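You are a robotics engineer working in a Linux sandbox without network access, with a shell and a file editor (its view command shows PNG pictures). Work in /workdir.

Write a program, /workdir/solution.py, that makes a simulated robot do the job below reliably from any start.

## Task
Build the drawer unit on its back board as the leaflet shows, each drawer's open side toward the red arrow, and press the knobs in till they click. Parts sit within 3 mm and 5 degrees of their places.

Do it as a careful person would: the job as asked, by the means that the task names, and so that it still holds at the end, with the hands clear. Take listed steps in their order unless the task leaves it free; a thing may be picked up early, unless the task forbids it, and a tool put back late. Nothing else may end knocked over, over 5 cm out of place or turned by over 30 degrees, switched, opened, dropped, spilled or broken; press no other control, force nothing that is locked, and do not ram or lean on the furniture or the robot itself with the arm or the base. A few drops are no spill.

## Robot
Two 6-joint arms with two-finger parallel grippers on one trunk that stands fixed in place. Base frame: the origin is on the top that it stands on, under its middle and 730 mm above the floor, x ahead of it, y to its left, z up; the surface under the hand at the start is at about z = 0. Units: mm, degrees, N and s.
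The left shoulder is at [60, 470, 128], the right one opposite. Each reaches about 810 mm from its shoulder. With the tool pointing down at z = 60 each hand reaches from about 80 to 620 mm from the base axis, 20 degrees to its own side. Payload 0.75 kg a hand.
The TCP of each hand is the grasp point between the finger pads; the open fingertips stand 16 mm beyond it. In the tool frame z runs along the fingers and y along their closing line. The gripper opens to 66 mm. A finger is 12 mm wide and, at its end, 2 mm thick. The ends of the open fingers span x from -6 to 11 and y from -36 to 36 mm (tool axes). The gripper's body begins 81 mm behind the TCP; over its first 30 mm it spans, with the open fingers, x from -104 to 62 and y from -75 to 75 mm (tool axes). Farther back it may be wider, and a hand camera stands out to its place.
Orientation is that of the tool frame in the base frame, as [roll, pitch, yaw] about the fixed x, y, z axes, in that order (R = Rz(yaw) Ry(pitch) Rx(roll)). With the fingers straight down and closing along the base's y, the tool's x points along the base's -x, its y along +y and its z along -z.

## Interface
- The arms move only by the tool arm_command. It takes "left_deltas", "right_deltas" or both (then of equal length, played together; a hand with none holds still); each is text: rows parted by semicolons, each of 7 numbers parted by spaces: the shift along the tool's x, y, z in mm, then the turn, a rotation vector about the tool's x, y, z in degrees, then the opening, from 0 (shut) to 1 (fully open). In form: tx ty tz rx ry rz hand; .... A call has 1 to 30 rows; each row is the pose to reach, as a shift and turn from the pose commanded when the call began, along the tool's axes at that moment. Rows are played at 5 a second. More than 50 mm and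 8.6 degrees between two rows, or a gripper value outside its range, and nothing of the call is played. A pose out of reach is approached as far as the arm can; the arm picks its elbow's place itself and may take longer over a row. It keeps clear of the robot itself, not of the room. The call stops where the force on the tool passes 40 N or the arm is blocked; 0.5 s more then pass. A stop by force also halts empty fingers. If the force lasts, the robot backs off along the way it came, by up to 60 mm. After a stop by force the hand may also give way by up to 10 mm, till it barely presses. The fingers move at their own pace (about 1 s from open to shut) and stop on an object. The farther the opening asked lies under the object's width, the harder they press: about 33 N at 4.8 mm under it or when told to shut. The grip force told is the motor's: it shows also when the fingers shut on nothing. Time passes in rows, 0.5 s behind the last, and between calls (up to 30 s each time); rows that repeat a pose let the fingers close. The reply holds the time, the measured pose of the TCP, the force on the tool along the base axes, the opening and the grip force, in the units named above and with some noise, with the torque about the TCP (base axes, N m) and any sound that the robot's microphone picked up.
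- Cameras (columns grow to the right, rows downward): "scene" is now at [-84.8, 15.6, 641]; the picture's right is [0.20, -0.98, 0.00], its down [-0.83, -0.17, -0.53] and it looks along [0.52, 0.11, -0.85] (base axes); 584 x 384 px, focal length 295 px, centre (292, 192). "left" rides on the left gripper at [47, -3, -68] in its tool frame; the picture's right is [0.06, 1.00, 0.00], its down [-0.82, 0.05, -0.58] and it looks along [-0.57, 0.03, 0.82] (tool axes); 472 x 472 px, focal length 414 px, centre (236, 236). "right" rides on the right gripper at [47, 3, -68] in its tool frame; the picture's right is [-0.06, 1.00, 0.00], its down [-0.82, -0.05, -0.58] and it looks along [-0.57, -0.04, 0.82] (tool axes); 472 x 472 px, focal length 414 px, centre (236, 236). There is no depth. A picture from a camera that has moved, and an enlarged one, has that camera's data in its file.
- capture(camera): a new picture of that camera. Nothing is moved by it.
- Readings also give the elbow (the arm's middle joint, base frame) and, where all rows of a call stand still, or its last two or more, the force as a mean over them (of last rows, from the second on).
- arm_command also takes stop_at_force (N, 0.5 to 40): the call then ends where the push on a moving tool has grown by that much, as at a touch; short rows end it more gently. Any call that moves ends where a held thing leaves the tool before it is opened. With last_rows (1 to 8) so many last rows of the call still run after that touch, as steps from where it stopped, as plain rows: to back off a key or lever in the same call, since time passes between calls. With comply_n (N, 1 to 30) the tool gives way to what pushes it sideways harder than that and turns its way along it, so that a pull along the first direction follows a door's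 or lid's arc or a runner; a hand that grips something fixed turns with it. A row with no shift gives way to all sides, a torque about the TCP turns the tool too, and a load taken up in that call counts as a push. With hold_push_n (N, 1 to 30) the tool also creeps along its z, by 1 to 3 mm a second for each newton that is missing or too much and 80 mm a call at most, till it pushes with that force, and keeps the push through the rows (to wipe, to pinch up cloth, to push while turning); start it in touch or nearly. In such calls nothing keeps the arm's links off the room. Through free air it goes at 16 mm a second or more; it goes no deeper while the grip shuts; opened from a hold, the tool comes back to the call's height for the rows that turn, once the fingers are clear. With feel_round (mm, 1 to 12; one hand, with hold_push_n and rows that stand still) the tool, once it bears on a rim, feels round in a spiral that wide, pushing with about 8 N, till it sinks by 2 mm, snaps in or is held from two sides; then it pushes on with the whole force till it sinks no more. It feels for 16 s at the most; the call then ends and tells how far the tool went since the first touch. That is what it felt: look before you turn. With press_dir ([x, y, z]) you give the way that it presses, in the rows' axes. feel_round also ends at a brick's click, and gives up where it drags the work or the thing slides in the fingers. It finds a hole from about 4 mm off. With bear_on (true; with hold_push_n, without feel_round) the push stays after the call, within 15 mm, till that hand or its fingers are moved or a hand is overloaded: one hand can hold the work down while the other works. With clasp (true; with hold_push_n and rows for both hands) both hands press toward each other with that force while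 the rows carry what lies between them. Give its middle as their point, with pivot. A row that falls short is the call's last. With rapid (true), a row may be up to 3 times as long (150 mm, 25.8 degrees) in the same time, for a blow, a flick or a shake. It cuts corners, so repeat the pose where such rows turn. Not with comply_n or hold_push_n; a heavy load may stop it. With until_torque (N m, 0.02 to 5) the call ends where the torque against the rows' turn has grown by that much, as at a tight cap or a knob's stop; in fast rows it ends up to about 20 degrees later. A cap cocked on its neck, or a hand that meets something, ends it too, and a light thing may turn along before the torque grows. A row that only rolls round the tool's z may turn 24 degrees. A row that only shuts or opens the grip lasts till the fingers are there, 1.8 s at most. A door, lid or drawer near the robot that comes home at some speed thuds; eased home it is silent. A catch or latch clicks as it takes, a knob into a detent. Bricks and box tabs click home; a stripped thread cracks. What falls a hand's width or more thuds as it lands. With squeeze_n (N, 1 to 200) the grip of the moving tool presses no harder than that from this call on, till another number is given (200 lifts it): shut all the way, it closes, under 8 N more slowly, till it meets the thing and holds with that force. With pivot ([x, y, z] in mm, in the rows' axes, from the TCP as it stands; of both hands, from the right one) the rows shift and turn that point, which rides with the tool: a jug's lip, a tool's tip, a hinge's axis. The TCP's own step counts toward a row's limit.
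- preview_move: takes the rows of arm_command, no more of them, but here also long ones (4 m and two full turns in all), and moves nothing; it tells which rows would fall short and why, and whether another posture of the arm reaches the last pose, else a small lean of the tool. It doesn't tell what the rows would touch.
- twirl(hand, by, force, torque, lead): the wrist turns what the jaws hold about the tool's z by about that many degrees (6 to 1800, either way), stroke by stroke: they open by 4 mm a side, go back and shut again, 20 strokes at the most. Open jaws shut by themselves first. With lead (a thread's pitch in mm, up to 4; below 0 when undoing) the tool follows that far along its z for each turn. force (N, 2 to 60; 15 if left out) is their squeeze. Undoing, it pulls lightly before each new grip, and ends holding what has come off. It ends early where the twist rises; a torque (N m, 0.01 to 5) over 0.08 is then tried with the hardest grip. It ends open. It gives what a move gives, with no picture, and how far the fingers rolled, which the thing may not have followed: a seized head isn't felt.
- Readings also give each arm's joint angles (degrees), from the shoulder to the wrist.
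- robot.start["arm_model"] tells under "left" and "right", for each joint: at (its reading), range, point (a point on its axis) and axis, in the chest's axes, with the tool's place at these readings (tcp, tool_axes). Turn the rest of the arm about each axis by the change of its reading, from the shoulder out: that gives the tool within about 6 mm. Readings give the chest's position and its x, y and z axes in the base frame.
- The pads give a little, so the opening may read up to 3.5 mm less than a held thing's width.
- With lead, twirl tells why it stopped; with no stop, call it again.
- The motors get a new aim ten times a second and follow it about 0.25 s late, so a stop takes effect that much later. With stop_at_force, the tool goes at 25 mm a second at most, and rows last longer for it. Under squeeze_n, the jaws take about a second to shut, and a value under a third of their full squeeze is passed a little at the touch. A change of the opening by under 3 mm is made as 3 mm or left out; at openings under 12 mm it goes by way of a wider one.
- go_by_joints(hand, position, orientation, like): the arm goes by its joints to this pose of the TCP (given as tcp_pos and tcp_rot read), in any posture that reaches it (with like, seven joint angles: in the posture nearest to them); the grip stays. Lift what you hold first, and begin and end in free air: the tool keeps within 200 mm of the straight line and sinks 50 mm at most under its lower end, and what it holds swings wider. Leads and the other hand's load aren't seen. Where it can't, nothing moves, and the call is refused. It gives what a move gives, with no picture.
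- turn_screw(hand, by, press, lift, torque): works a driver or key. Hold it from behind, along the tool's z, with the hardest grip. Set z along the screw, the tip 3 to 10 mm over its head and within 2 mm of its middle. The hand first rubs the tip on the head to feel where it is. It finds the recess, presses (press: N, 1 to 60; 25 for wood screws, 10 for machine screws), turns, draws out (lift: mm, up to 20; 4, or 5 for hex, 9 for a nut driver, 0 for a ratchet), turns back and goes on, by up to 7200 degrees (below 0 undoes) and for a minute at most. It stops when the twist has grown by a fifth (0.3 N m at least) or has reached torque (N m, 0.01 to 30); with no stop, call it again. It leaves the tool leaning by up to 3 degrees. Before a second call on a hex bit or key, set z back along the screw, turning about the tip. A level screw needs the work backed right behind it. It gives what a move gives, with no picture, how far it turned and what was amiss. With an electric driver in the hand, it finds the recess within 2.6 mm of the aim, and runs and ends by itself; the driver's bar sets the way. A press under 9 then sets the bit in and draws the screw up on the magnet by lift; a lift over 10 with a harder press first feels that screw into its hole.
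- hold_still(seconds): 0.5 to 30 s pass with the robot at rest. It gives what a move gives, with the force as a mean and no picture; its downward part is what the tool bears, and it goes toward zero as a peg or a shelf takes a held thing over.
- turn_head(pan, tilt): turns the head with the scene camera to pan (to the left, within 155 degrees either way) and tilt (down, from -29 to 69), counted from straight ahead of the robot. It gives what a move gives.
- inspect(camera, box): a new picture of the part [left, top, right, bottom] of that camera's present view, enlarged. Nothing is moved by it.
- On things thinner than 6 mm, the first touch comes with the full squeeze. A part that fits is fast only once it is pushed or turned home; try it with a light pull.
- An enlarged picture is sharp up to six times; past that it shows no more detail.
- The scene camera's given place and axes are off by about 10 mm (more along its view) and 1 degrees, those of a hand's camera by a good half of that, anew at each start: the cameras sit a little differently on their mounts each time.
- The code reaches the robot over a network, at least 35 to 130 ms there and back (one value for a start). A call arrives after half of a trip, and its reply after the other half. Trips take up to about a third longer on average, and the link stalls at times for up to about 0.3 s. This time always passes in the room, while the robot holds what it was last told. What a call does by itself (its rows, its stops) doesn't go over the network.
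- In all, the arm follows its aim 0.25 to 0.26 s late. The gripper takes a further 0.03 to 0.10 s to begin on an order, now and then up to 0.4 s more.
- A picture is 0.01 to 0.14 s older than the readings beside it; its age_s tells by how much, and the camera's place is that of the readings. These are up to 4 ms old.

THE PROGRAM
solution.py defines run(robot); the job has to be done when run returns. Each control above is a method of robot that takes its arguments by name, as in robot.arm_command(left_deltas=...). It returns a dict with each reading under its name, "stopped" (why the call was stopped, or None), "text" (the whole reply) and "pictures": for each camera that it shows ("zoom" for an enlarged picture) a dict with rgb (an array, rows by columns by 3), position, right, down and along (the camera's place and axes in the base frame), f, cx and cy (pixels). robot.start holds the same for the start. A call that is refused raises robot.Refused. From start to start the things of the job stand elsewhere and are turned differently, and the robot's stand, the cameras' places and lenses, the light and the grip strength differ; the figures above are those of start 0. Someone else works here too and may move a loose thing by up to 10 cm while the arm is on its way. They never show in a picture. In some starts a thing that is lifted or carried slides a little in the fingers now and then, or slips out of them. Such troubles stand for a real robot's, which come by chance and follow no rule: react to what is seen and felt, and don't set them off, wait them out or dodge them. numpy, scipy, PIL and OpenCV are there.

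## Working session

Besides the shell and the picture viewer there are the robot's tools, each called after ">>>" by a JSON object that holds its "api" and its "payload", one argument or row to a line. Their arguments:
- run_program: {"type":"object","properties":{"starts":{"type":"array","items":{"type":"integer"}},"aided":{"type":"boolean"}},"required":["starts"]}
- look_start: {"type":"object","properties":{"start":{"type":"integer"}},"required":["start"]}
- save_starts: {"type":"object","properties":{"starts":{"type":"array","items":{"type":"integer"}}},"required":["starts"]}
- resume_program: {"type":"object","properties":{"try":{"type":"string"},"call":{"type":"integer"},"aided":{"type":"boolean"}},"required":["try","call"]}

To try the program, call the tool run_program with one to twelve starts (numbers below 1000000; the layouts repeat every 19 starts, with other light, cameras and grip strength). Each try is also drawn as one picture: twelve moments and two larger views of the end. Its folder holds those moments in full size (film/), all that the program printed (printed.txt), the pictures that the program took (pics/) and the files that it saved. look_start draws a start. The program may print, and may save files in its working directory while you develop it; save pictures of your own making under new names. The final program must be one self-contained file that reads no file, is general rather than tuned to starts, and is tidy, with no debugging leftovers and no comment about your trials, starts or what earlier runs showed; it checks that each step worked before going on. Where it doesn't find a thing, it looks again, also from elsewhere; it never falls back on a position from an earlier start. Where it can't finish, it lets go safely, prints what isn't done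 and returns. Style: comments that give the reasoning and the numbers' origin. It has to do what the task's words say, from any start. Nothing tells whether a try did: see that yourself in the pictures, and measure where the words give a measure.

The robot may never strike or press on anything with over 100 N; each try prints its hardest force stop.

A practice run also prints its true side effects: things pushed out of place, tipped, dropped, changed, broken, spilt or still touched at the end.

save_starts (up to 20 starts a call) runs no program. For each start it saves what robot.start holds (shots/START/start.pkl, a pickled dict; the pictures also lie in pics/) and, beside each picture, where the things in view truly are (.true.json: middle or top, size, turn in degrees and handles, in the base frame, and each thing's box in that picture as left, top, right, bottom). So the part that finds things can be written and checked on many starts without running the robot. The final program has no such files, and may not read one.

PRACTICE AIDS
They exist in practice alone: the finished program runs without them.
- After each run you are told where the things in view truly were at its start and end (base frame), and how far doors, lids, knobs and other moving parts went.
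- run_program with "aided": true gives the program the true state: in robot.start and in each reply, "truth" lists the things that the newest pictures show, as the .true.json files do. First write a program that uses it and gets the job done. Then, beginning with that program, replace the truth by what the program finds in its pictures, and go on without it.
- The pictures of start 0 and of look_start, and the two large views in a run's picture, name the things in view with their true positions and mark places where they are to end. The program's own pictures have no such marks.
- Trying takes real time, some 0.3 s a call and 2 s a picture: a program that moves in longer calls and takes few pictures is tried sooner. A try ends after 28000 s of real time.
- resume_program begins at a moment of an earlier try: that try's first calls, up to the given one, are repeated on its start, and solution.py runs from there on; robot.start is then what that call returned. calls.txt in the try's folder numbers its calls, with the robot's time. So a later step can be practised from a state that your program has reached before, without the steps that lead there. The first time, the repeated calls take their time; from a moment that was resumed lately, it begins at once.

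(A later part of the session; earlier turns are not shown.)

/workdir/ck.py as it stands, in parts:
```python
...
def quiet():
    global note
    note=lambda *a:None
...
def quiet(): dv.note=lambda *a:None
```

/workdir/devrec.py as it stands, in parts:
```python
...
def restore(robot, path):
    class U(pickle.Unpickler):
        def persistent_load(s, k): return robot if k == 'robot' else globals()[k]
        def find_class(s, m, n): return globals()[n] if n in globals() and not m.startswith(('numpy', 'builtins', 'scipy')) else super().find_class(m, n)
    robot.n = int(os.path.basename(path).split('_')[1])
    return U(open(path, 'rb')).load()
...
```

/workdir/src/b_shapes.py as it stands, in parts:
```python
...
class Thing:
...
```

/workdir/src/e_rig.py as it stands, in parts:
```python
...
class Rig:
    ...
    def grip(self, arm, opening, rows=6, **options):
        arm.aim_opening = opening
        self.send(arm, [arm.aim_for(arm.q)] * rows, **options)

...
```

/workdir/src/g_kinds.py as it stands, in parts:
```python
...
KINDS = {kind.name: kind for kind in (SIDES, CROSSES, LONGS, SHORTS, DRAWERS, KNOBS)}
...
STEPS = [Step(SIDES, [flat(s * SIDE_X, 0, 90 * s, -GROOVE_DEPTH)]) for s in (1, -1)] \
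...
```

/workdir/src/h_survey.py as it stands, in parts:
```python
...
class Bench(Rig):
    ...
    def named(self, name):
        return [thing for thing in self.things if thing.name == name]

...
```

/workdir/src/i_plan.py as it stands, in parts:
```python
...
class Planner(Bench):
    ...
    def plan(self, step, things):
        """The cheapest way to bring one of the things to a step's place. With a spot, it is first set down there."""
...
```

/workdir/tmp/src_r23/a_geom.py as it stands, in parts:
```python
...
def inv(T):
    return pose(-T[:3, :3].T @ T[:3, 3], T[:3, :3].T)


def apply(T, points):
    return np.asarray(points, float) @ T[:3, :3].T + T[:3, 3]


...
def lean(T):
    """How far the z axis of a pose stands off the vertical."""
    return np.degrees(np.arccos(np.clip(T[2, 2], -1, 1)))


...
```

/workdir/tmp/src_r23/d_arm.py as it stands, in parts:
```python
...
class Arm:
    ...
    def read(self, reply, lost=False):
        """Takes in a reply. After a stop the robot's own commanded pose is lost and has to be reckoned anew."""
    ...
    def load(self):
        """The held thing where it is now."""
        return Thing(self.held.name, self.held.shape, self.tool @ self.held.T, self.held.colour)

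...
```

```bash
cd /workdir && cat src/j_job.py src/z_run.py
```

```text
# ---------------------------------------------------------------- doing the job
UNIT_SLACK = (1.5, 1.5, 0, 0, 0, 0.6)       # the back board lies loose, and creeps a little under the work
WALL_SLACK = (0, 0, 0, 2.5, 0, 0)
KNOB_FORCES = (10, 14, 17)                  # with the joints' friction, 19 N read as 40 N, at which the robot stops
IN_PLACE = (1, 1, 4, 2, 2, 1)               # how far a part that has gone in may be from its seat


class Job(Planner):
    # ---- taking and letting go
    def seize(self, kind, way):
        """Shuts the fingers on a thing; gives where it was in the tool's frame just before."""
        arm, thing, grip = way.arm, way.thing, way.grip
        thing.T, arm.aim_opening = way.T, grip.opening
        self.park(self.other(arm))
        self.travel(arm, drawn_back(thing.T @ grip.aim))
        if not self.measure(arm, [(thing, self.slack(kind, thing))], scene=False, trials=self.nudged(thing.T)):
            if thing is not self.unit:
                self.lose(thing)
            raise Trouble("a %s isn't where it was" % thing.name)
        tool = thing.T @ grip.aim
        self.move(arm, drawn_back(tool, 26), tool, pace=0.4)
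        note('  at grip', to_step(inv(tool) @ arm.tool))
        if (inv(tool) @ arm.tool)[2, 3] < -5:
            self.mistrust[arm.side, id(grip)] += 15
            raise Trouble("the fingers landed on something")
        between = inv(arm.tool) @ thing.T
        self.grip(arm, 0)
        note('  width', arm.opening)
        self.taken = way
        if not self.holds(arm) and not (grip.cock and arm.opening > grip.width):        # askew, it turns fully only when lifted
            self.mistrust[arm.side, id(grip)] += 15
            raise Trouble("the fingers didn't close on the %s" % thing.name)
        return between

    def take(self, kind, way):
        arm, thing, grip = way.arm, way.thing, way.grip
        between = inv(grip.T) @ grip.aim @ self.seize(kind, way)
        arm.held = Thing(thing.name, thing.shape, squared(between, grip), thing.colour)
        self.things.remove(thing)
        self.move(arm, shift(z=22) @ arm.tool, pace=0.3, settle=False)
        self.move(arm, self.lifted(arm, thing.shape, way.T @ grip.aim @ inv(grip.T), grip.T), pace=0.8)
        self.see_load(arm)

    def see_load(self, arm):
        if not self.holds(arm) or not self.measure(arm, scene=arm.held.shape is not KNOB):
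            raise Trouble("the %s isn't in the hand as it should be" % arm.held.name)

    @staticmethod
    def slack(kind, thing):
        """How far a thing that waits may be from where it was last seen."""
        if kind is KNOBS:
            return (4, 4, 0, 0, 0, 0) if abs(thing.T[2, 2]) > 0.9 else (1.5, 5, 5, 10, 5, 0)
        if thing.fallen:
            return 4, 4, 4, 4, 4, 4
        return UNIT_SLACK if thing.name == "unit" else (8, 8, 0, 0, 0, 8) if kind is DRAWERS else (1.5, 1, 1, 1.5, 0, 0.5)

    @staticmethod
    def nudged(T):
        return [slid(T, x, y, yaw) for x in range(-12, 13, 2) for y in range(-12, 13, 2) for yaw in range(-12, 13, 4)]

    def holds(self, arm):
        return -4 < arm.opening - self.taken.grip.width < 2        # the pads give by up to 3.5 mm

    def let_go(self, arm):
        self.grip(arm, min(self.taken.grip.width + 9, FULL_OPENING), rows=4)
        arm.held = None
        self.move(arm, drawn_back(arm.tool), pace=0.5)

    def set_down(self, arm, spot=None):
        """Sets the held part down on a spot; or on any free one, if the hold is not as that spot needs."""
        kind, held = KINDS[arm.held.name], arm.held
        grip = self.taken.grip._replace(T=inv(held.T), opening=min(self.taken.grip.width + 9, FULL_OPENING), cock=0)
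        if spot is None or self.pick_effort(arm, kind, spot, grip) == np.inf:
            spot = self.free_spot(arm, kind, grip)[1]
        if spot is None:
            raise Trouble("there is no room to set the %s down" % kind.name)
        self.travel(arm, self.lifted(arm, kind.shape, spot, grip.T), settle=False)
        self.move(arm, shift(z=25 if kind.rests else 32) @ spot @ grip.T, pace=0.8)
        if kind.rests:
            seen = self.measure(arm, scene=False)
            steps = [(shift(z=z) @ spot, [0, 0, -force], spot[:3, 3], rows) for z, force, rows in ((4, 0, 5), (0, 1.5, 4), (0, 1.5, 2))]
        else:
            seen = self.measure(arm, [(self.named("rack")[0], (0,) * 6)])
            steps = [kind.step(spot, kind.corners[0] * [0, 1, 0], *row) for row in slot_entry(kind.half[1], kind.rim)]
        self.press(arm, [(T @ inv(held.T), *rest) for T, *rest in steps])
        note('  set down', seen, to_step(inv(spot) @ arm.load.T))
        miss = arm.load.T[:3, 3] - spot[:3, 3]
        if miss[2] > (6 if seen else 12):
            raise Trouble("something is in the way where the %s was to be set down" % kind.name)
        self.let_go(arm)
        thing = Thing(kind.name, kind.shape, shift(*miss[:2] * bool(kind.rests)) @ spot, held.colour)
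        self.things.append(thing)
        if self.taken.thing.fallen and kind is DRAWERS or not seen:
            self.lose(thing)
            self.survey()

    def draw_near(self):
        """Draws the back board to a better place, if the arm has trouble reaching it."""
        for _ in range(3):
            way = self.better_place()
            note('draw', self.strain(self.unit.T), way.cost, way.arm and (way.arm.side, to_step(inv(way.T) @ way.spot), way.grip.width, way.grip.T[:3, 3]))
            if not way.arm:
                return
            self.seize(None, way)
            self.move(way.arm, way.spot @ inv(self.unit.T) @ way.arm.tool, pace=0.15)
            self.unit.T = way.spot
            self.let_go(way.arm)
            self.survey()

    def fetch(self):
        """Takes up a part that is due, so that it can go in from that grip."""
        kind = self.todo[0].kind
        for _ in range(5):
            if kind is KNOBS and not self.named("knob"):
                self.find_knobs()
            way = self.choose()
            note('plan', kind.name, self.todo[0].colour, way.cost, way.arm and (way.arm.side, way.thing.T[:3, 3], round(180 - lean(way.T @ way.grip.T)),
                 way.grip.width, way.spot is not None and way.spot[:3, 3]), 't', self.robot.t, 'call', self.robot.n)
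            if not way.arm:
                raise Trouble("no %s is %s" % (kind.name, "within reach" if self.named(kind.name) else "to be seen"))
            self.take(kind, way)
            if way.spot is None:
                return
            self.set_down(way.arm, way.spot)
        raise Trouble("the %s can't be brought within reach" % kind.name)

    # ---- putting a part in
    def offset(self, arm, place):
        """The held part's pose as seen from its seat."""
        return inv(self.unit.T @ place) @ arm.load.T

    def play(self, arm, kind, place, corner, rows):
        """Takes the held part through some entry rows and looks where it has got to."""
        steps = [kind.step(self.unit.T @ place, corner, *row) for row in rows]
        self.press(arm, [(T @ inv(arm.held.T), *rest) for T, *rest in steps])
        note('  played', to_step(self.offset(arm, place)), arm.force)
        self.check(arm, pressed=True)
        note('  off', to_step(self.offset(arm, place)))
        return self.offset(arm, place)

    def measure_unit(self, arm, *more, **options):
        return self.measure(arm, [(self.unit, UNIT_SLACK), *((wall, WALL_SLACK) for wall in self.walls), *more], **options)

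    def check(self, arm, pressed=False):
        if not self.holds(arm) or not self.measure_unit(arm, pressed=pressed):
            raise Trouble("the unit or the held part isn't where it should be")

    def withdraw(self, arm, kind, place):
        """Draws the held part out, and back over where it was taken: from there the scene camera sees it and the unit."""
        self.move(arm, shift(z=max(0.0, kind.rim - self.offset(arm, place)[2, 3]) + 10) @ arm.tool, pace=0.25, settle=False)
        self.move(arm, self.lifted(arm, kind.shape, arm.load.T, inv(arm.held.T)), pace=0.7, settle=False)
        self.travel(arm, self.lifted(arm, kind.shape, self.taken.T, self.taken.grip.T))
        self.see_load(arm)

    def insert(self, arm, step):
        kind, place, corner = step.kind, None, None
        for attempt in range(6):
            if kind in (CROSSES, LONGS):
                self.straighten()
            ways = [way for way in self.put_ways(arm, step, self.taken.grip._replace(T=inv(arm.held.T))) if way[0] < np.inf]
            note('insert', kind.name, [(round(way[0]), way[3]) for way in ways][:4], 't', self.robot.t)
            if not ways:
                raise Trouble("the %s can't be brought to its place" % kind.name)
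            # Each corner leads twice; the second try makes up for what went wrong in the first.
            ways = [way for way in ways if way[1] is place] or [way for way in ways if way[1] is ways[0][1]]
            if attempt % 2 == 0:
                ways, nudges = [way for way in ways if way[2] is not corner] or ways, np.zeros(len(kind.entry))
            else:
                ways = [way for way in ways if way[2] is corner] or ways
            _, place, corner, drop = ways[0]

            def first():
                return kind.step(self.unit.T @ place, corner, *kind.entry[0][0])[0]

            self.travel(arm, self.lifted(arm, kind.shape, first(), inv(arm.held.T)))
            self.check(arm)
            if np.linalg.norm(arm.load.T[:3, 3] - first()[:3, 3]) > 18:
                self.move(arm, shift(z=8) @ first() @ inv(arm.held.T), pace=0.6)
                self.check(arm)
            self.left_at, self.clicked = (arm, place), False
            for phase, rows in enumerate(kind.entry):
                offset = self.play(arm, kind, place, corner, [(along + nudges[phase], *rest) for along, *rest in rows])
                fault = kind.fault(phase, offset, corner)
                nudges[phase] += fault
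                if fault:
                    note('  FAULT', phase, float(fault))
                    break
            if not fault and kind is KNOBS:
                self.bear_down(arm, arm.tool, arm.load.T[:3, 3], KNOB_FORCES[:2])
            if not fault and (kind is KNOBS or self.lower(arm, kind, place, corner, drop)):
                self.let_go(arm)
                return
            self.withdraw(arm, kind, place)
            self.left_at = None
        raise Trouble("the %s doesn't go in" % kind.name)

    def lower(self, arm, kind, place, corner, drop):
        """Lowers a part that has entered; gives whether it went all the way."""
        end, catches, sweeps = kind.rim - 9, 0, 0
        for goal in (*kind.pauses, drop):
            while kind.height(self.offset(arm, place)) > goal + 2.3:
                step = to_step(self.offset(arm, place))
                height, caught = step[2], kind.height(self.offset(arm, place)) > end + 3
                astray = kind in (CROSSES, LONGS) and (not sweeps or self.beside_notch(place, step))
                catches, sweeps = catches + (caught and not astray), sweeps + astray
                if catches > 3 or sweeps > 3:
                    return False
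                if not astray:
                    # The walls hold the part in line more finely than a picture shows: where it is now, it is right.
                    # Only the side boards don't, since they give way.
                    step *= [kind in (CROSSES, LONGS), 0, 1] + [height > kind.rim - 20] * 3
                    arm.held.T = inv(arm.tool) @ self.unit.T @ place @ from_step(step)
                rows = [kind.level(height + 1.5 * caught, (0, 0, 0), 2)]
                if astray:
                    # Swung slowly to and fro, an end that rubs on a side board beside its notch drops into it.
                    end, swing = height - (10 if sweeps == 1 else 3), 1.5 + sweeps
                    rows += [(-0.4 * step[0] * np.sign(corner[0]), trail / 2, h - kind.rim, 0, 0, trail, (0, 0, 0), 0, count)
                             for h, trail, count in zip(np.linspace(height, end, 5), (0, swing, -swing, swing / 2), (2, 4, 8, 6))]
                elif caught or goal > 0 and height < goal + 11:
                    # On a ledge the load soon holds the part fast. So there it sinks by only a millimetre while it is
                    # pushed once round in a circle.
                    end = max(goal, height - 5) if caught else goal
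                    rows += [kind.level(h, (1.1 * np.cos(2 * np.pi * h), 1.1 * np.sin(2 * np.pi * h), 0))
                             for h in np.arange(height + 1.5 * caught, end + 1, -1 / 8)]
                else:
                    end = goal      # the last 12 mm go slowly, since that is where a board meets its groove's rim
                    rows += [kind.level(goal + 12, (0, 0, 0), int((height - goal) / 8))] * int(height > goal + 16)
                self.play(arm, kind, place, corner, rows + [kind.level(end, (0, 0, -0.5 - 2 * (end == 0)), count) for count in (4, 2)])
        return True

    def beside_notch(self, place, step):
        """Whether an end of the held part reaches less than a fifth of the 3.5 mm into its notch."""
        along = step[0] * place[0, 0] * np.array([1, -1])
        depths = 3.5 + along - np.radians([wall.lean for wall in self.walls]) * (step[2] + place[2, 3] + GROOVE_DEPTH)
        note('  depths', depths, [round(float(wall.lean), 1) for wall in self.walls])
        return depths.min() < 0.7

    # ---- seeing that it is home
    def over(self, point):
        """The arm and the tool pose to press on a point: leant a little, so that one known corner of the fingers bears."""
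        ways = []
        for arm in self.arms:
            x, y, _ = point - arm.shoulder
            for tilt, turned in ((tilt, turned) for tilt in (8, 16, 24, 32, 40) for turned in (0, 60, -60, 110, -110)):
                tool = flat(*point[:2], np.degrees(np.arctan2(y, x)) + turned, point[2]) @ turn(y=-tilt) @ DOWN @ shift(*-FRONT_TIP)
                cost = 0.3 * tilt + 0.05 * abs(turned) + 0.02 * np.linalg.norm(point - arm.tool[:3, 3])
                ways.append((cost + self.effort(arm, [shift(z=h) @ tool for h in (5, 50)], 0), arm, tool))
        effort, arm, tool = cheapest(ways)
        if effort == np.inf:
            raise Trouble("no hand can press there")
        self.park(self.other(arm))
        return arm, tool

    def bear_down(self, arm, tool, point, forces):
        """Presses down with one force after the other, until something clicks."""
        steps = [(tool, [0, 0, -force], point, rows) for force in forces for rows in (4, 2)]
        for k in range(0, len(steps), 2):
            if not self.clicked:
                self.press(arm, steps[k:k + 2])
                note('  pressed', steps[k][1], arm.tool[:3, 3] - tool[:3, 3], arm.force, self.clicked)
        self.send(arm, [arm.aim_for(arm.q)] * 3)

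    def push(self, point, forces):
        """Presses with the shut fingertips on a point of the unit's frame, harder and harder until something clicks."""
        arm, tool = self.over(apply(self.unit.T, point))
        tool = inv(self.unit.T) @ tool
        arm.aim_opening = 0
        self.travel(arm, shift(z=25) @ self.unit.T @ tool)
        if not self.measure_unit(arm):
            raise Trouble("the unit isn't where it should be")
        tool, point = self.unit.T @ tool, apply(self.unit.T, point)
        self.press(arm, [(shift(z=4) @ tool, [0, 0, 0], point, 5), (tool, [0, 0, -2], point, 4)])
        self.bear_down(arm, tool, point, forces)
        self.move(arm, shift(z=40) @ tool, pace=0.5)
        return arm

    def seat(self, step):
        """Looks at the part that was let go in its place, and presses it home if it isn't."""
        kind, (arm, place) = step.kind, self.left_at
        top = kind.top + (kind is KNOBS)
        for attempt in range(4):
            part = Thing(kind.name, kind.shape, self.unit.T @ place)
            if np.linalg.norm(arm.tool[:3, 3] - apply(part.T, [0, 0, top])) > 110:
                arm, tool = self.over(apply(part.T, [0, 0, top]))
                self.travel(arm, shift(z=50) @ tool)
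            trials = [shift(z=z) @ part.T for z in np.arange(0, kind.rim, 1.5)]
            found = self.measure_unit(arm, (part, IN_PLACE), trials=trials)
            offset = inv(self.unit.T @ place) @ part.T
            note('  seat', found, to_step(offset), self.clicked)
            if not found or np.linalg.norm(offset[:2, 3]) > 3:
                self.left_at = None
                self.lose(Thing(kind.name, kind.shape, self.unit.T @ place, step.colour))
                raise Trouble("the %s isn't in its place" % kind.name)
            if kind.height(offset) < 2.5 and (kind is not KNOBS or self.clicked):
                if kind is SIDES:
                    self.walls.append(Wall(self.unit, place))
                    self.things.append(self.walls[-1])
                else:
                    self.unit.shape = Shape().add(self.unit.shape).add(kind.shape, place)
                self.done.append(self.todo.pop(0))
                self.left_at = None
                return
            arm = self.push(apply(place, [0, 0, top + max(0, offset[2, 3])]), KNOB_FORCES if kind is KNOBS else (3, 6))
        raise Trouble("the %s doesn't go home" % kind.name)

    def leans(self):
        """Looks by how much each side board leans outward."""
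        view = self.scene_view(np.concatenate([each.corners for each in [self.unit] + self.walls]), margin=8)
        blinds = self.left.blinds + self.right.blinds + [arm.load for arm in self.arms if arm.held]
        for wall in self.walls:
            wall.lean = find_lean(view, wall, self.besides(wall) + blinds)
        return np.array([wall.lean for wall in self.walls])

    def straighten(self):
        """Pushes upright each side board that leans; pushed over by more than 4 degrees, one wedges in its groove.

        It is pushed at its upper edge by the face of the board in the hand, or else by the side of the shut fingers.
        """
        for _ in range(4):
            leans, holder = self.leans(), self.holder()
            worst = abs(leans).argmax()
            if abs(leans[worst]) < 2:
                return
            seat, out, ways = self.walls[worst].seat, -np.sign(leans[worst]), []
            if holder:
                half, tools = holder.held.shape.corners()[:, 1].max(), [turn(z=yaw) @ inv(holder.held.T) for yaw in (0, 180)]
            else:
                half, tools = 7.5, [grip.T for grip in grips((0, 0, 0), 0, 0, 0, TILTS)]        # a finger, 12 mm behind its end
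            for arm, tool, x in product([holder] if holder else self.arms, tools, (0, 35, -35)):
                near, far = (seat @ shift(x, out * (6 + half + gap), 83 - 12) @ tool for gap in (0, 6 + 1.5 * abs(leans[worst])))
                cost = self.effort(arm, [far, shift(z=40) @ far], arm.opening * bool(holder)) + 0.4 * (180 - lean(far)) + 0.1 * abs(x)
                if cost < np.inf and arm.in_range(near) and self.room(arm, arm.reach(far), 0, arm.held) > 2:
                    ways.append((cost, arm, near, far))
            if not ways:
                break
            _, arm, near, far = cheapest(ways)
            note('straighten', leans, arm.side)
            self.park(self.other(arm))
            arm.aim_opening = 0
            self.travel(arm, shift(z=40) @ far)
            self.measure_unit(arm)
            self.move(arm, far, pace=0.4)
            # Once a cross board is in, there is something to push against.
            force = -out * seat[:3, 1] * (1.0 if len(self.done) > 2 else 0.0)
            self.press(arm, [(near, force, apply(near, PAD), rows) for rows in (7, 3)])
            self.move(arm, far, shift(z=40) @ far, pace=0.4)
            self.park(arm)
        raise Trouble("a side board doesn't stay upright")

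    # ---- the whole
    def recover(self):
        """After a trouble: frees the hands, takes them out of the way and looks at everything afresh."""
        for arm in self.arms:
            if arm.held and not self.holds(arm):
                if not self.left_at:
                    self.lose(arm.load)
                arm.held = None
            if arm.held:
                self.left_at = None
                if arm.load.corners[:, 2].min() < 130 and arm.tool[2, 3] < 200:
                    self.move(arm, self.lifted(arm, arm.held.shape, arm.load.T, inv(arm.held.T)), pace=0.3)
            elif arm.tool[2, 3] < 150:
                self.grip(arm, min(arm.opening + 9, FULL_OPENING), rows=4)
                self.move(arm, drawn_back(arm.tool), pace=0.4)
        self.survey()

    def next_step(self, troubles):
        """Puts in the part that is due, going on from wherever the last trouble left it."""
        arm = self.holder()
        if arm and (troubles > 1 or self.taken.spot is not None):       # it goes better with a fresh hold
            self.mistrust[arm.side, id(self.taken.grip)] += 15
            self.set_down(arm)
        if not self.left_at:
            if not self.holder():
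                if not self.done:
                    self.draw_near()
                self.fetch()
            self.insert(self.holder(), self.todo[0])
        self.seat(self.todo[0])

    def persist(self, action):
        """Tries an action until it works, seven times at the most."""
        for troubles in range(7):
            try:
                if troubles:
                    self.recover()
                return action(troubles)
            except Trouble as trouble:
                note('TROUBLE', trouble, 't', self.robot.t, 'call', self.robot.n)
                last = trouble
        raise last

    def finish(self, troubles):
        for arm in self.arms:
            self.park(arm)
        self.find_unit()
        self.straighten()

    def give_up(self):
        """Sets down what is held and takes the hands away."""
        self.recover()
        if self.holder():
            self.set_down(self.holder())
        for arm in self.arms:
            self.park(arm)


def run(robot):
    job = Job(robot)
    try:
        job.prepare()
        while job.todo:
            job.persist(job.next_step)
        job.persist(job.finish)
        print("The drawer unit is built.")
    except Trouble as trouble:
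        left = Counter(step.kind.name for step in job.todo)
        print("Not finished, since %s. Not put in: %s." % (trouble, ", ".join("%d x %s" % (n, name) for name, n in left.items()) or "nothing"))
        try:
            job.give_up()
        except Trouble as trouble:
            print("The hands could not be cleared, since %s." % trouble)
```

```bash
cd /workdir && cat devrec.py exp.py t10.py dg.py; cat dv.py ck.py
```

```text
# ---- development only
import pickle, time, os, traceback
np.set_printoptions(suppress=True, linewidth=170, precision=2)
class Rec:
    def __init__(s, robot):
        s.r = robot; s.start = robot.start; s.Refused = robot.Refused; s.log = []; s.n = 0; s.t = robot.start.get('t', 0); s.truth = robot.start.get('truth')
    def __getattr__(s, name):
        f = getattr(s.__dict__['r'], name)
        def g(**k):
            s.n += 1
            r = f(**k); s.t = r.get('t', s.t)
            if r.get('truth'): s.truth = r['truth']
            s.log.append((s.n, name, k, {a: b for a, b in r.items() if a != 'pictures'}))
            return r
        return g
    def save(s): pickle.dump(s.log, open('calls.pkl', 'wb')); pickle.dump(dict(s.start), open('start.pkl', 'wb'))
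def truth_things(robot):
    t = robot.truth
    if isinstance(t, dict): t = t.get('things', t.get('scene'))
    return t
import sys, types
def _register():
    if __name__ not in sys.modules or not hasattr(sys.modules[__name__], 'Rig'):
        m = types.ModuleType(__name__); m.__dict__.update(globals()); sys.modules[__name__] = m
def checkpoint(robot, name, state):
    _register(); names = {id(v): k for k, v in globals().items() if isinstance(v, (Shape, Kind))}
    class P(pickle.Pickler):
        def persistent_id(s, o):
            if isinstance(o, Rec): return 'robot'
            return names.get(id(o))
        def reducer_override(s, o):
            if isinstance(o, View):
                d = dict(o.__dict__); d['maps'] = {}; d['rgb'] = d['rgb'].astype(np.uint8)
                return (_mkview, (d,))
            return NotImplemented
    with open('ck_%03d_%s.pkl' % (robot.n + getattr(robot, 'n0', 0) if False else robot.n, name), 'wb') as f: P(f).dump(state)
    note('checkpoint', name, 'after call', robot.n, 't', robot.t)
def _mkview(d):
    v = View.__new__(View); v.__dict__.update(d); v.rgb = v.rgb.astype(np.float32); return v
def restore(robot, path):
    class U(pickle.Unpickler):
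        def persistent_load(s, k): return robot if k == 'robot' else globals()[k]
        def find_class(s, m, n): return globals()[n] if n in globals() and not m.startswith(('numpy', 'builtins', 'scipy')) else super().find_class(m, n)
    robot.n = int(os.path.basename(path).split('_')[1])
    return U(open(path, 'rb')).load()
def upgrade(job):
    """Brings a checkpoint of run 023 up to date."""
    if not hasattr(job, 'walls'):
        job.walls = [Wall(job.unit, p) for k, p in job.done[:2]]; job.things += job.walls
        job.unit.shape = Shape().add(BACK_BOARD)
        for k, p in job.done[2:]: job.unit.shape.add(k.shape, p)
    return job
def run(robot):
    robot = Rec(robot); t0 = time.time()
    try: go(robot)
    except Exception as e: note(traceback.format_exc()); print(repr(e))
    robot.save(); print('real %.0f sim %.0f calls %d' % (time.time() - t0, robot.t, robot.n))
def note(*a):
    with open('notes.txt', 'a') as f: print(*[('%.2f' % x if isinstance(x, float) else x) for x in a], file=f)
def go(robot):
    job=Job(robot); job.prepare(); checkpoint(robot,'ready',job); rest(robot,job)
def rest(robot,job):
    try:
        while job.todo:
            job.persist(job.next_step); checkpoint(robot,'s%d'%(len(job.done)-1),job)
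        job.persist(job.finish)
        print('ALL DONE')
    except Trouble as e:
        print('FAILED',e); job.give_up()
from ck import *
import dv
def loose(run,ck,first,last):
    """Goes through a run's recorded calls; measures at each capture from call `first` on."""
    job=upgrade(load(run,ck)); r=job.robot; kind=job.todo[0].kind
    quiet(); way=job.choose(); job.taken=way; arm=way.arm
    job.things.remove(way.thing); arm.held=Thing(kind.name,kind.shape,inv(way.grip.T)); place=None
    r.n=0
    while r.log[r.k][0]<=last:
        n,name,k,rep=r.log[r.k]
        if name=='capture' and n>=first and r.log[r.k+1][1]=='inspect':
            place=min(job.todo[0].places,key=lambda p:abs(to_step(job.offset(arm,p))[5])); before=to_step(job.offset(arm,place)); t=time.time()
            ok=job.measure_unit(arm,pressed=before[2]<90) if np.linalg.norm(before[:2])<40 else job.measure(arm)
            print(n,ok,before.round(1),to_step(job.offset(arm,place)).round(1),[round(float(w.lean),1) for w in job.walls],'%.1fs'%(time.time()-t))
        else:
            getattr(r,name)(**k)
            if name=='arm_command':
                for a in job.arms: a.read(rep)
if __name__=='__main__': loose(*sys.argv[1:3],*map(int,sys.argv[3:]))
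import sys,re,glob
# dg.py run [starts]: one-line-per-step digest
for f in sorted(glob.glob('runs/%03d_start*/notes.txt'%int(sys.argv[1]))):
    s=f.split('start')[1].split('/')[0]
    if len(sys.argv)>2 and s not in sys.argv[2:]: continue
    out='== '+s; last=None; rep=0
    for l in open(f):
        if l.startswith('plan'):
            m=re.match(r"plan (\w+).*? (inf|[\d.]+) (None|\('(\w).*?\]\), (\d+), ([\d.]+), (False|array))",l)
            out+=' | %s%s'%({'side':'S','cross':'C','long':'L','short':'Sh','drawer':'D','knob':'K'}[m.group(1)], ':none' if m.group(3)=='None' else '(%s%s%s)'%(m.group(4),m.group(5) if m.group(5)!='0' else '','>' if m.group(7)=='array' else ''))
        elif l.startswith('insert'): out+=' i'
        elif l.startswith('  FAULT'): out+='F%s%s'%(l.split()[1],'+' if float(l.split()[2])>0 else '-')
        elif l.startswith('  played'): out+='.'
        elif l.startswith('  pressed'): out+='p' if 'False' in l else 'P'
        elif l.startswith('straighten'): out+=' STR'+re.sub(r'\s+',' ',l[10:]).rstrip()
        elif l.startswith('draw ') and 'inf' not in l: out+=' draw'
        elif l.startswith('TROUBLE'):
            t=re.sub(r' t [\d.]+ call \d+','',l[8:].strip())[:75]
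            out+=' !!' if t==last else '\n   T[%s @%s]'%(t,l.split()[-1]); last=t
        elif l.startswith('checkpoint'): last=None
        elif l.startswith(('Traceback','ValueError','TypeError','IndexError','AttributeError','KeyError')): out+=' '+l.strip()[:80]*(not l.startswith('Traceback'))
    print(out)
# offline helpers
import glob,pickle,json,sys,time
for f in sorted(glob.glob('/workdir/src/[a-y]_*.py')): exec(compile(open(f).read(),f,'exec'))
np.set_printoptions(suppress=True,linewidth=170,precision=2)
def loadpic(f):
    f=f[:-4] if f.endswith('.png') else f
    j=json.load(open(f+'.json')); j['rgb']=cv2.imread(f+'.png')[:,:,::-1].copy(); return j
def overlay(view,items,scale=2,others=(),cam=None):
    im=cv2.resize(view.rgb.astype(np.uint8),None,fx=scale,fy=scale,interpolation=cv2.INTER_CUBIC)
    cam=view.T if cam is None else cam
    for k,t in enumerate(items):
        p,a=visible_edges(view,cam,t.shape,t.T,[o for o in [*items,*others] if o is not t],2)
        for u in view.pixels(apply(inv(cam)@t.T,p))*scale:
            cv2.circle(im,(int((u[0]-.5)*16),int((u[1]-.5)*16)),10,[(255,0,0),(0,255,255),(0,80,255),(255,0,255)][k%4],-1,cv2.LINE_AA,4)
    return im
def sheet(ims,cols,path='/workdir/tmp/a.png'):
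    h=max(i.shape[0] for i in ims);w=max(i.shape[1] for i in ims); M=np.zeros((h*((len(ims)+cols-1)//cols),w*cols,3),np.uint8)
    for k,i in enumerate(ims): M[(k//cols)*h:(k//cols)*h+i.shape[0],(k%cols)*w:(k%cols)*w+i.shape[1]]=i
    cv2.imwrite(path,M[:,:,::-1])
class Replay:
    """Gives back the replies of a run, whatever is asked."""
    class Refused(Exception): pass
    def __init__(s,folder):
        s.folder=folder; s.log=pickle.load(open(folder+'/calls.pkl','rb')); s.k=0
        n=int(folder.rstrip('/').split('start')[-1])
        if os.path.exists(folder+'/start.pkl'): s.start=pickle.load(open(folder+'/start.pkl','rb'))
        else: s.start=pickle.load(open(f'/workdir/shots/{n}/start.pkl','rb'))
        s.files=sorted(f for f in glob.glob(folder+'/pics/*.png') if '/000_' not in f); s.p=0
    def __getattr__(s,name):
        def g(**k):
            n,nm,kk,r=s.log[s.k]; s.k+=1; assert nm==name,(n,nm,name)
            r=dict(r)
            if name in('capture','inspect'):
                r['pictures']={kk['camera'] if name=='capture' else 'zoom':loadpic(s.files[s.p])}; s.p+=1
            return r
        return g
import os
def note(*a):
    print(*[('%.2f' % x if isinstance(x, float) else x) for x in a])
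def pics_at(folder,calls,size=420,cols=4,kinds=('capture','inspect')):
    """A sheet of the last pictures taken at or before these calls."""
    log=pickle.load(open(folder+'/calls.pkl','rb')); files=sorted(f for f in glob.glob(folder+'/pics/*.png') if '/000_' not in f)
    taken=[(c[0],c[1],f) for c,f in zip([c for c in log if c[1] in('capture','inspect')],files)]; ims=[]
    for n in calls:
        for kind in kinds:
            m,_,f=[t for t in taken if t[0]<=n and t[1]==kind][-1]
            im=cv2.imread(f)[:,:,::-1]; s=size/max(im.shape[:2]); im=np.ascontiguousarray(cv2.resize(im,None,fx=s,fy=s,interpolation=cv2.INTER_AREA if s<1 else cv2.INTER_CUBIC))
            cv2.putText(im,'%s:%d'%(folder[-3:],m),(5,20),0,0.6,(255,0,0),2); ims.append(im)
    return ims
from dv import *
_n=note
exec(open('/workdir/devrec.py').read().split("def run(robot)")[0])
note=_n
def load(run,name):
    f=[f for f in glob.glob(run+'/ck_*_%s.pkl'%name)][0]
    r=Replay(run); r.t=0
    job=restore(r,f); r.k=[i for i,c in enumerate(r.log) if c[0]>r.n][0] if r.log[-1][0]>r.n else len(r.log)
    r.p=sum(c[1] in('capture','inspect') for c in r.log[:r.k])
    return job
def replay(run,ck,step,maxn=999):
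    """Replays a step; gives the list of (call, views, things) for each measure."""
    job=load(run,ck); out=[]; views=[]
    hv,sv,me=job.hand_view,job.scene_view,job.measure
    job.hand_view=lambda a:(views.append(hv(a)),views[-1])[1]
    job.scene_view=lambda *a,**k:(views.append(sv(*a,**k)),views[-1])[1]
    def measure(arm,loose=(),**k):
        views.clear(); r=me(arm,loose,**k); views[0].T=arm.tool@arm.mount
        out.append((job.robot.log[job.robot.k-1][0],list(views),[Thing(t.name,t.shape,t.T) for t,_ in loose]+([arm.load] if arm.held else []),arm.blinds))
        if len(out)>=maxn: raise KeyboardInterrupt
        return r
    job.measure=measure; job.robot.n=0
    try: job.do(STEPS[step])
    except (KeyboardInterrupt,Trouble,AssertionError,IndexError) as e: print(repr(e))
    return job,out
def show(items,cols=3,size=620):
    ims=[]
    for v,things,blinds in items:
        ims.append(overlay(v,things,size/max(v.size),blinds))
    sheet(ims,cols)
def quiet():
    global note
    note=lambda *a:None
import dv
def quiet(): dv.note=lambda *a:None
```

```bash
cd /workdir && export OMP_NUM_THREADS=1 OPENBLAS_NUM_THREADS=1 && python3 - <<'E'
s=open('t10.py').read()
s=s.replace("            ok=job.measure_unit","            if np.linalg.norm(before[:2])>40 or before[2]>100: arm.trim=arm.base\n            ok=job.measure_unit")
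open('t10.py','w').write(s)
E
timeout 500 python3 t10.py runs/023_start33 s2 144 260; python3 dg.py 23 33
```

```text
144 True [110.7 283.9 108.7   0.4   0.  -94.1] [112.8 281.7 108.9   0.3  -1.  -94.1] [0.0, 0.0] 1.0s
148 True [ -0.1  -5.7 118.3 -12.5   3.2   0.4] [ -0.6  -5.1 117.7 -12.5   3.7   0.3] [-0.1, -0.1] 0.8s
151 True [ -0.2  -5.8 102.7 -12.2   3.4   0.2] [ -0.6  -7.4 102.6 -12.1   3.5   0.2] [-0.2, -0.1] 0.8s
154 True [ -1.3   0.7  85.6 -11.9   3.5   0.9] [ -1.2  -1.1  86.1 -12.2   2.8   1. ] [0.0, -0.0] 1.0s
157 True [ 0.2  1.5 76.6 -0.  -0.  -0.1] [-1.2 -0.1 76.5 -0.3  1.4 -0. ] [-0.2, 0.0] 2.9s
160 True [-0.   0.9 64.6  0.2  0.  -0.1] [-0.5 -0.3 64.9  0.3  0.1 -0.1] [0.6, -0.1] 2.9s
164 True [ 1.6  0.8 44.2 -0.2 -0.2 -0.2] [ 0.7 -0.5 44.1 -0.1  0.1 -0. ] [3.1, -0.2] 2.9s
168 True [ 1.9  1.5 38.5  0.1 -0.7 -0. ] [ 1.4  0.4 38.9  0.4 -0.8 -0. ] [-0.3, 0.0] 1.0s
172 True [ 1.5  0.7 34.6 -0.2 -0.1  0.1] [ 1.4 -0.3 33.1 -0.2  0.   0.2] [4.8, -0.2] 1.0s
178 True [ 0.6  0.7 20.9 -0.   0.1  0.3] [ 1.3 -0.9 20.8  0.1  0.   0.6] [0.0, 4.1] 1.0s
182 True [ 0.4 -3.6 12.3 -1.2 -0.3  1. ] [ 2.1 -4.9 12.6 -0.6 -2.1  1.4] [0.5, 2.6] 2.8s
187 True [ 1.9 -5.7 13.4 -1.  -2.3  1.7] [ 1.7 -4.1 13.3 -1.7 -2.3  2. ] [0.7, 2.6] 2.7s
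193 True [109.9 289.5 111.3  -0.9  -0.8 -93.3] [109.2 286.1 110.7  -0.8  -1.2 -93.5] [0.7, 2.6] 0.8s
198 True [131.6  91.1 113.5  -1.1  -0.3  89.9] [132.7  92.7 112.5  -1.2  -0.6  90. ] [0.7, 2.6] 0.8s
206 True [ -1.9  -3.1 117.7 -12.7   3.5   0.2] [ -1.   -5.2 118.  -12.8   3.9   0.1] [-0.3, -0.2] 0.7s
209 True [ -0.9  -4.7 101.5 -11.9   3.4   0.4] [ -1.2  -6.5 101.7 -11.9   3.4   0.5] [-0.4, -0.2] 0.7s
212 True [ -0.6   0.1  86.3 -12.    3.8   1. ] [ -0.2  -1.2  86.3 -12.1   2.9   1.1] [0.4, -0.1] 0.9s
215 True [ 0.4  0.9 76.2 -0.1 -0.   0.1] [-0.2 -0.5 76.3  0.1  0.2 -0.1] [0.6, -0.2] 0.9s
218 True [-0.4  1.  63.1  0.2  0.1 -0.2] [-1.3 -0.2 63.3  0.4  0.3 -0.2] [0.3, -0.2] 0.9s
222 True [ 0.5  1.2 43.3 -0.2  0.1 -0.2] [-0.4 -0.1 43.6 -0.1  0.3 -0.1] [3.0, -0.2] 2.5s
226 True [ 1.6  1.1 38.3  0.2 -0.7  0.1] [ 1.8 -0.3 37.6  0.3 -0.9  0.4] [7.1, 0.5] 2.6s
230 True [-0.3 -0.9 22.9  0.4 -0.9  0.8] [ 0.9 -2.2 23.8  0.4 -1.5  0.9] [0.5, 2.0] 1.0s
234 True [ 1.  -4.4 13.8 -0.8 -1.9  1.5] [ 1.3 -4.8 13.5  0.5 -2.   2. ] [1.2, 3.2] 2.6s
239 True [ 2.2 -6.8 14.2 -0.2 -2.4  2.3] [ 1.9 -4.8 14.2 -0.4 -2.5  2.3] [1.2, 2.9] 1.0s
257 True [ -3.4 -10.6 120.3 -12.    1.8   2. ] [ -6.  -10.6 119.3 -13.8   8.6   1.3] [7.5, -0.1] 2.8s
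== 33 draw | S(l) i. | S(l) i. | C(l) i...... | C(l) i......... STR [ 8.81 -0.09] left i........
   T[the unit or the held part isn't where it should be @240] i !! i !! i !! i !! i !! i !!  
```

```bash
cd /workdir && cat tw.py t8.py drops.py; cat exp_drop.py; python3 -c "
import pickle
d=pickle.load(open('tmp/board_drops.pkl','rb')); print(type(d),len(d)); print(d[:2] if isinstance(d,list) else list(d.items())[:2])"; python3 dg.py 23 44
```

```text
from dv import *
L=pickle.load(open('tmp/layouts.pkl','rb'))
class R: pass
def world(n):
    r=R(); r.start=pickle.load(open(f'shots/{n}/start.pkl','rb')); r.t=0; j=Job(r); th=L[n]
    b=[t for t in th if 'back' in t['name']][0]; j.unit=Thing('unit',BACK_BOARD,flat(*b['centre'][:2],b['yaw'],18)@shift(y=-12.5)); j.things.append(j.unit)
    ry=[t for t in th if 'divider' in t['name'] or 'side' in t['name']][0]['centre'][1]
    j.things+=[Thing(a,s,shift(330,ry)@T) for (a,s),T in zip(RACK_ORDER,RACK_PLACES)]+[Thing("rack",RAILS,shift(330,ry))]
    for t in th:
        if 'drawer' in t['name']: d=Thing('drawer',DRAWER,flat(*t['centre'][:2],t['yaw'])); d.colour='dark' if 'dark' in t['name'] else 'pale'; j.things.append(d)
    j.things+=[Thing('strip',STRIP,shift(335,ry-600)),Thing('tray',TRAY,shift(330,ry-760)),Thing('leaflet',LEAFLET,shift(490,b['centre'][1]+20)@LEAFLET_LEAN)]
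    rng=np.random.default_rng(n)
    for k in range(6):
        if k in (0,4): T=shift(210+50*k,ry-600)@shift(z=10)
        else:
            for _ in range(200):
                T=flat(210+50*k+rng.uniform(-10,10),ry-600-rng.uniform(25,95),rng.uniform(0,360))@LYING
                if clearance(apply(T,KNOB.cloud(3)),j.things)>2: break
        j.things.append(Thing('knob',KNOB,T))
    for a in j.arms: a.q=a.reach(shift(300,a.shoulder[1],260)@DOWN)
    return j
if __name__=='__main__':
  for n in eval(sys.argv[1]):
    j=world(n); t=time.time(); out=[]
    w=j.better_place(); out.append('strain %.0f'%j.strain(j.unit.T))
    if w.arm: out.append('MOVE %s %s %d w%d ->%.0f'%(w.arm.side[0],(w.spot-w.T)[:2,3].round(),wrap(heading(w.spot)-heading(w.T)),w.grip.width,j.strain(w.spot))); j.unit.T=w.spot
    for step in STEPS[:int(sys.argv[2])]:
        kind=step.kind; s=''
        for _ in range(3):
            way=j.plan(step,[th for th in j.named(kind.name) if th.colour==step.colour])
            if not way.arm: s+='NONE'; break
            s+='%s%.0f/%d'%(way.arm.side[0],way.cost,round(180-lean(way.T@way.grip.T)))
            if way.spot is None: j.things.remove(way.thing); break
            way.thing.T=way.spot; s+='>'
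        if kind is KNOBS: a,T=j.over(apply(j.unit.T@step.places[0],[0,0,28])); s+='p%s%.0f'%(a.side[0],180-lean(T))
        out.append(s); j.unit.shape=Shape().add(j.unit.shape).add(kind.shape,step.places[0])
    print(n,' '.join(out),'%.1fs'%(time.time()-t),flush=True)
from drops import *
import dv
dv.note=lambda *a:None
ims=[]; out=[]
for name,job,k,T0,at,v,hv,truth in sum([drops(k) for k in ('board','divider')],[]):
    views=[w for w in(v,hv) if w]
    for w in views: w.heed=1.0
    T=find_fallen(views,k.shape,[turn(x=a) for a in range(-90,91,15)],13,at[:3,3],job.things,[[],[]])
    rack=job.named('rack')[0].T
    print(name,k.name[:5],'h%d'%(at[2,3]-T0[2,3]),'from',(inv(rack)@T0)[:2,3].round(),T is not None and (apply(inv(rack)@T,[0,0,40]).round(),(inv(rack)@T)[:3,2].round(2),(inv(rack)@T)[:3,0].round(2)),flush=True)
    out.append((name,k.name,T))
    if T is None or lean(T)>8 and lean(T)<172:
        im=overlay(v,[Thing('',k.shape,T)] if T is not None else [],400/max(v.size),job.things); cv2.putText(im,name,(3,14),0,0.5,(255,0,0),1); ims.append(im)
pickle.dump(out,open('tmp/board_drops.pkl','wb'))
sheet(ims,4)
from ck import *
def drops(kind):
    out=[]
    for f in sorted(glob.glob('runs/022_*/ck_*_d*.pkl')):
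        r=type('R',(),{})(); job,k,T0,at,v,hv,truth=restore(r,f)
        if kind in k.name: out.append((f[14:16].strip('/')+'/'+f.split('_')[-1][:-4],job,k,T0,at,v,hv,truth))
    return out
def thumb(name,v,size=300,box=None):
    im=v.rgb.astype(np.uint8)
    if box is not None: im=im[box[1]:box[3],box[0]:box[2]]
    s=size/max(im.shape[:2]); im=np.ascontiguousarray(cv2.resize(im,None,fx=s,fy=s,interpolation=cv2.INTER_AREA)); cv2.putText(im,name,(3,14),0,0.5,(255,0,0),1); return im
if __name__=='__main__':
    ims=[]
    for name,job,k,T0,at,v,hv,truth in sum([drops(k) for k in sys.argv[1:]],[]):
        ims.append(thumb('%s %s h%d'%(name,k.name[:5],at[2,3]-T0[2,3]),hv if k is KNOBS and hv else v,int(330)))
    sheet(ims,5)
def go(robot):
    job=Job(robot); job.prepare(); rng=np.random.default_rng(); out=[]
    def drop(kind,way,h):
        arm,thing,grip=way.arm,way.thing,way.grip
        job.seize(kind,way); arm.held=Thing(thing.name,thing.shape,inv(grip.T)); job.things.remove(thing)
        t0=arm.tool; job.move(arm,shift(z=22)@arm.tool,pace=0.3,settle=False)
        top=job.lifted(arm,thing.shape,way.T,grip.T)
        if h is None:
            job.move(arm,top,pace=0.8); job.travel(arm,shift(330,700,120)@DOWN); job.grip(arm,40); arm.held=None; return
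        part=from_step(to_step(inv(arm.tool)@top)*h); job.move(arm,arm.tool@part,pace=0.8,settle=False)
        at=arm.load.T; 
        try: job.grip(arm,grip.width+3,rows=4)
        except Trouble as e: note(e)
        arm.held=None; job.park(arm)
        p=at[:3,3]; v=job.scene_view(region((p[0]-130,p[0]+130),(p[1]-150,p[1]+150),(0,90)))
        n=robot.n
        truth=[t for t in truth_things(robot) if kind.name.split()[0] in t['name']]
        hv=None
        if any(job.look_from(arm,p*[1,1,0]+[0,0,30],0,hh) for hh in (230,180)): hv=job.hand_view(arm); job.park(arm)
        checkpoint(robot,'d%d'%len(out),(job,kind,way.T,at,v,hv,truth)); out.append(1)
        note('DROP',kind.name,round(p[2]-way.T[2,3]),way.T[:3,3],n)
        print('DROP',kind.name,round(p[2]-way.T[2,3]))
    def way_for(kind,things):
        return cheapest([job.best_grip(arm,kind,t.T,lambda k:0)._replace(thing=t) for t in things for arm in job.arms])
    try:
      skip=rng.integers(0,5)
      for k,step in enumerate(STEPS[:7]):
        kind=step.kind; way=way_for(kind,job.named(kind.name)); thing=way.thing
        if k>=skip:
            drop(kind,way,rng.uniform(0.05,1))
            job.things.append(thing); T0=thing.T
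            if not job.find_again(thing) or np.linalg.norm((thing.T-T0)[:3,3])>25: job.things.remove(thing); break
            way=way_for(kind,[thing])
        drop(kind,way,None)
    except Trouble as e: note('TROUBLE',e); [setattr(a,'held',None) for a in job.arms]
    for kind,count in ((DRAWERS,3),(KNOBS,3)):
        for _ in range(count):
          try:
            if kind is KNOBS and not job.named('knob'): job.find_knobs()
            things=job.named(kind.name); t=things[rng.integers(len(things))]
            gs=kind.grips; kind.grips=[g._replace(cost=g.cost+rng.uniform(0,25)) for g in gs]; way=way_for(kind,[t]); kind.grips=gs
            if way.arm: drop(kind,way,rng.uniform(0.05,1))
          except Trouble as e: note('TROUBLE',e); [setattr(a,'held',None) for a in job.arms]
<class 'list'> 15
[('0/d0', 'side board', array([[ 6.58193750e-01,  7.52848233e-01, -7.25549826e-04,
         4.18272160e+02],
       [-7.52846837e-01,  6.58189843e-01, -2.78757582e-03,
         3.41203268e+02],
       [-1.62107200e-03,  2.38099287e-03,  9.99995851e-01,
         2.65537513e+01],
       [ 0.00000000e+00,  0.00000000e+00,  0.00000000e+00,
         1.00000000e+00]])), ('14/d0', 'side board', None)]
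== 44 | S(l)
   T[the left arm stopped: stopped in row 4 (left hand): the held thing left the @38] | S(l) i. | S:none
   T[no side board is within reach @77] | S:none !! | S:none !! | S:none !! | S:none !! | S:none !! | S:none !!
```

```bash
cd /workdir && export OMP_NUM_THREADS=1 OPENBLAS_NUM_THREADS=1 && cat > t11.py <<'E'
from ck import *
import tw
quiet(); tw.note=lambda *a:None
def report(name,job,thing):
    kind=KINDS[thing.name]; step=[s for s in STEPS if s.kind is kind][0]; t=time.time()
    way=job.plan(step,[thing]); rack=job.named('rack')[0].T
    print(name,thing.name[:5],apply(inv(rack)@thing.T,[0,0,40]).round(),(inv(rack)@thing.T)[:3,2].round(2),(inv(rack)@thing.T)[:3,0].round(2),
      way.arm and (way.arm.side,round(way.cost),'cock',way.grip.cock,'lean',round(180-lean(way.T@way.grip.aim)),way.grip.T[:3,3].round(),way.spot is not None and (inv(rack)@way.spot)[:2,3].round()),'%.1fs'%(time.time()-t),flush=True)
    return way
if __name__=='__main__':
  out=pickle.load(open('tmp/board_drops.pkl','rb'))
  for name,kn,T in out:
    if T is None: continue
    s,d=name.split('/'); f=glob.glob('runs/022_start%s/ck_*_%s.pkl'%(s,d))[0]
    job,k,T0,at,v,hv,truth=restore(type('R',(),{})(),f)
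    job.walls=[]; job.mistrust=Counter()
    thing=Thing(kn,KINDS[kn].shape,T,fallen=True); job.things.append(thing)
    report(name,job,thing)
E
python3 t11.py; grep -n "found\|fallen" runs/023_start44/notes.txt | head -5; ls runs/023_start44
```

```text
0/d0 side  [ 98. -26.  67.] [-0. -0.  1.] [ 0.66 -0.75 -0.  ] ('left', 0, 'cock', 0, 'lean', 0, array([ 4.,  0., 67.]), False) 0.0s
15/d0 side  [82.  4. 48.] [-0.  0.  1.] [ 0.01 -1.    0.  ] ('left', 100, 'cock', 0, 'lean', 0, array([ 4.,  0., 75.]), array([82.,  0.])) 0.4s
15/d1 cross [-0.  1. 48.] [0. 0. 1.] [ 0. -1.  0.] ('left', 22, 'cock', 0, 'lean', 10, array([-2.,  0., 68.]), False) 0.2s
15/d2 cross [71.  1. 33.] [ 1.    0.02 -0.  ] [ 0.02 -1.    0.  ] ('left', 135, 'cock', -35, 'lean', 55, array([-88.,   0.,  69.]), array([41., -0.])) 0.9s
2/d0 side  [169.  83.   7.] [-0.3  -0.95  0.  ] [-0.95  0.3  -0.  ] None 1.0s
26/d0 cross [41. 11. 48.] [ 0. -0.  1.] [ 0.01 -1.   -0.  ] ('left', 0, 'cock', 0, 'lean', 0, array([ 4.,  0., 67.]), False) 0.0s
33/d0 cross [42.  1. 47.] [-0.  0.  1.] [-0.01 -1.    0.  ] ('left', 0, 'cock', 0, 'lean', 0, array([ 4.,  0., 67.]), False) 0.0s
37/d0 side  [137.  -5.  32.] [ 0.98 -0.2  -0.  ] [-0.2  -0.98 -0.  ] ('left', 136, 'cock', -35, 'lean', 55, array([-65.,   0.,  65.]), array([123.,   0.])) 0.8s
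26/d1 long  [-42.  12.  49.] [-0.  0.  1.] [-0. -1.  0.] ('left', 0, 'cock', 0, 'lean', 0, array([ 4.,  0., 59.]), False) 0.0s
26/d2 short [-123.   -5.   49.] [ 0. -0.  1.] [-0.  1.  0.] ('left', 11, 'cock', 0, 'lean', 0, array([-4.,  0., 67.]), False) 0.1s
26/d3 short [-22.   1.  30.] [ 1. -0. -0.] [0. 1. 0.] ('left', 157, 'cock', -44, 'lean', 46, array([46.,  0., 61.]), array([-41.,  -8.])) 0.8s
33/d1 long  [-41.  -1.  48.] [-0. -0.  1.] [-0. -1. -0.] ('left', 2, 'cock', 0, 'lean', 0, array([-4.,  0., 59.]), False) 0.1s
33/d2 short [-122.   13.   48.] [ 0. -0.  1.] [ 0. -1. -0.] ('left', 7, 'cock', 0, 'lean', 0, array([ 4.,  0., 67.]), False) 0.1s
33/d3 short [-34.  -1.  29.] [ 1.  0. -0.] [-0.  1. -0.] ('left', 165, 'cock', 44, 'lean', 46, array([-48.,   0.,  57.]), array([-41.,   9.])) 0.7s
67:  fallen [(28, np.float64(1.0)), (28, np.float64(1.0)), (28, np.float64(1.0)), (27, np.float64(1.0)), (27, np.float64(1.0)), (27, np.float64(1.0))]
68:found side board [450.76 336.71  25.99] 55.46 None
calls.pkl
calls.txt
ck_032_ready.pkl
ck_077_s0.pkl
film
film.png
notes.txt
pics
printed.txt
solution.py
start.pkl
```

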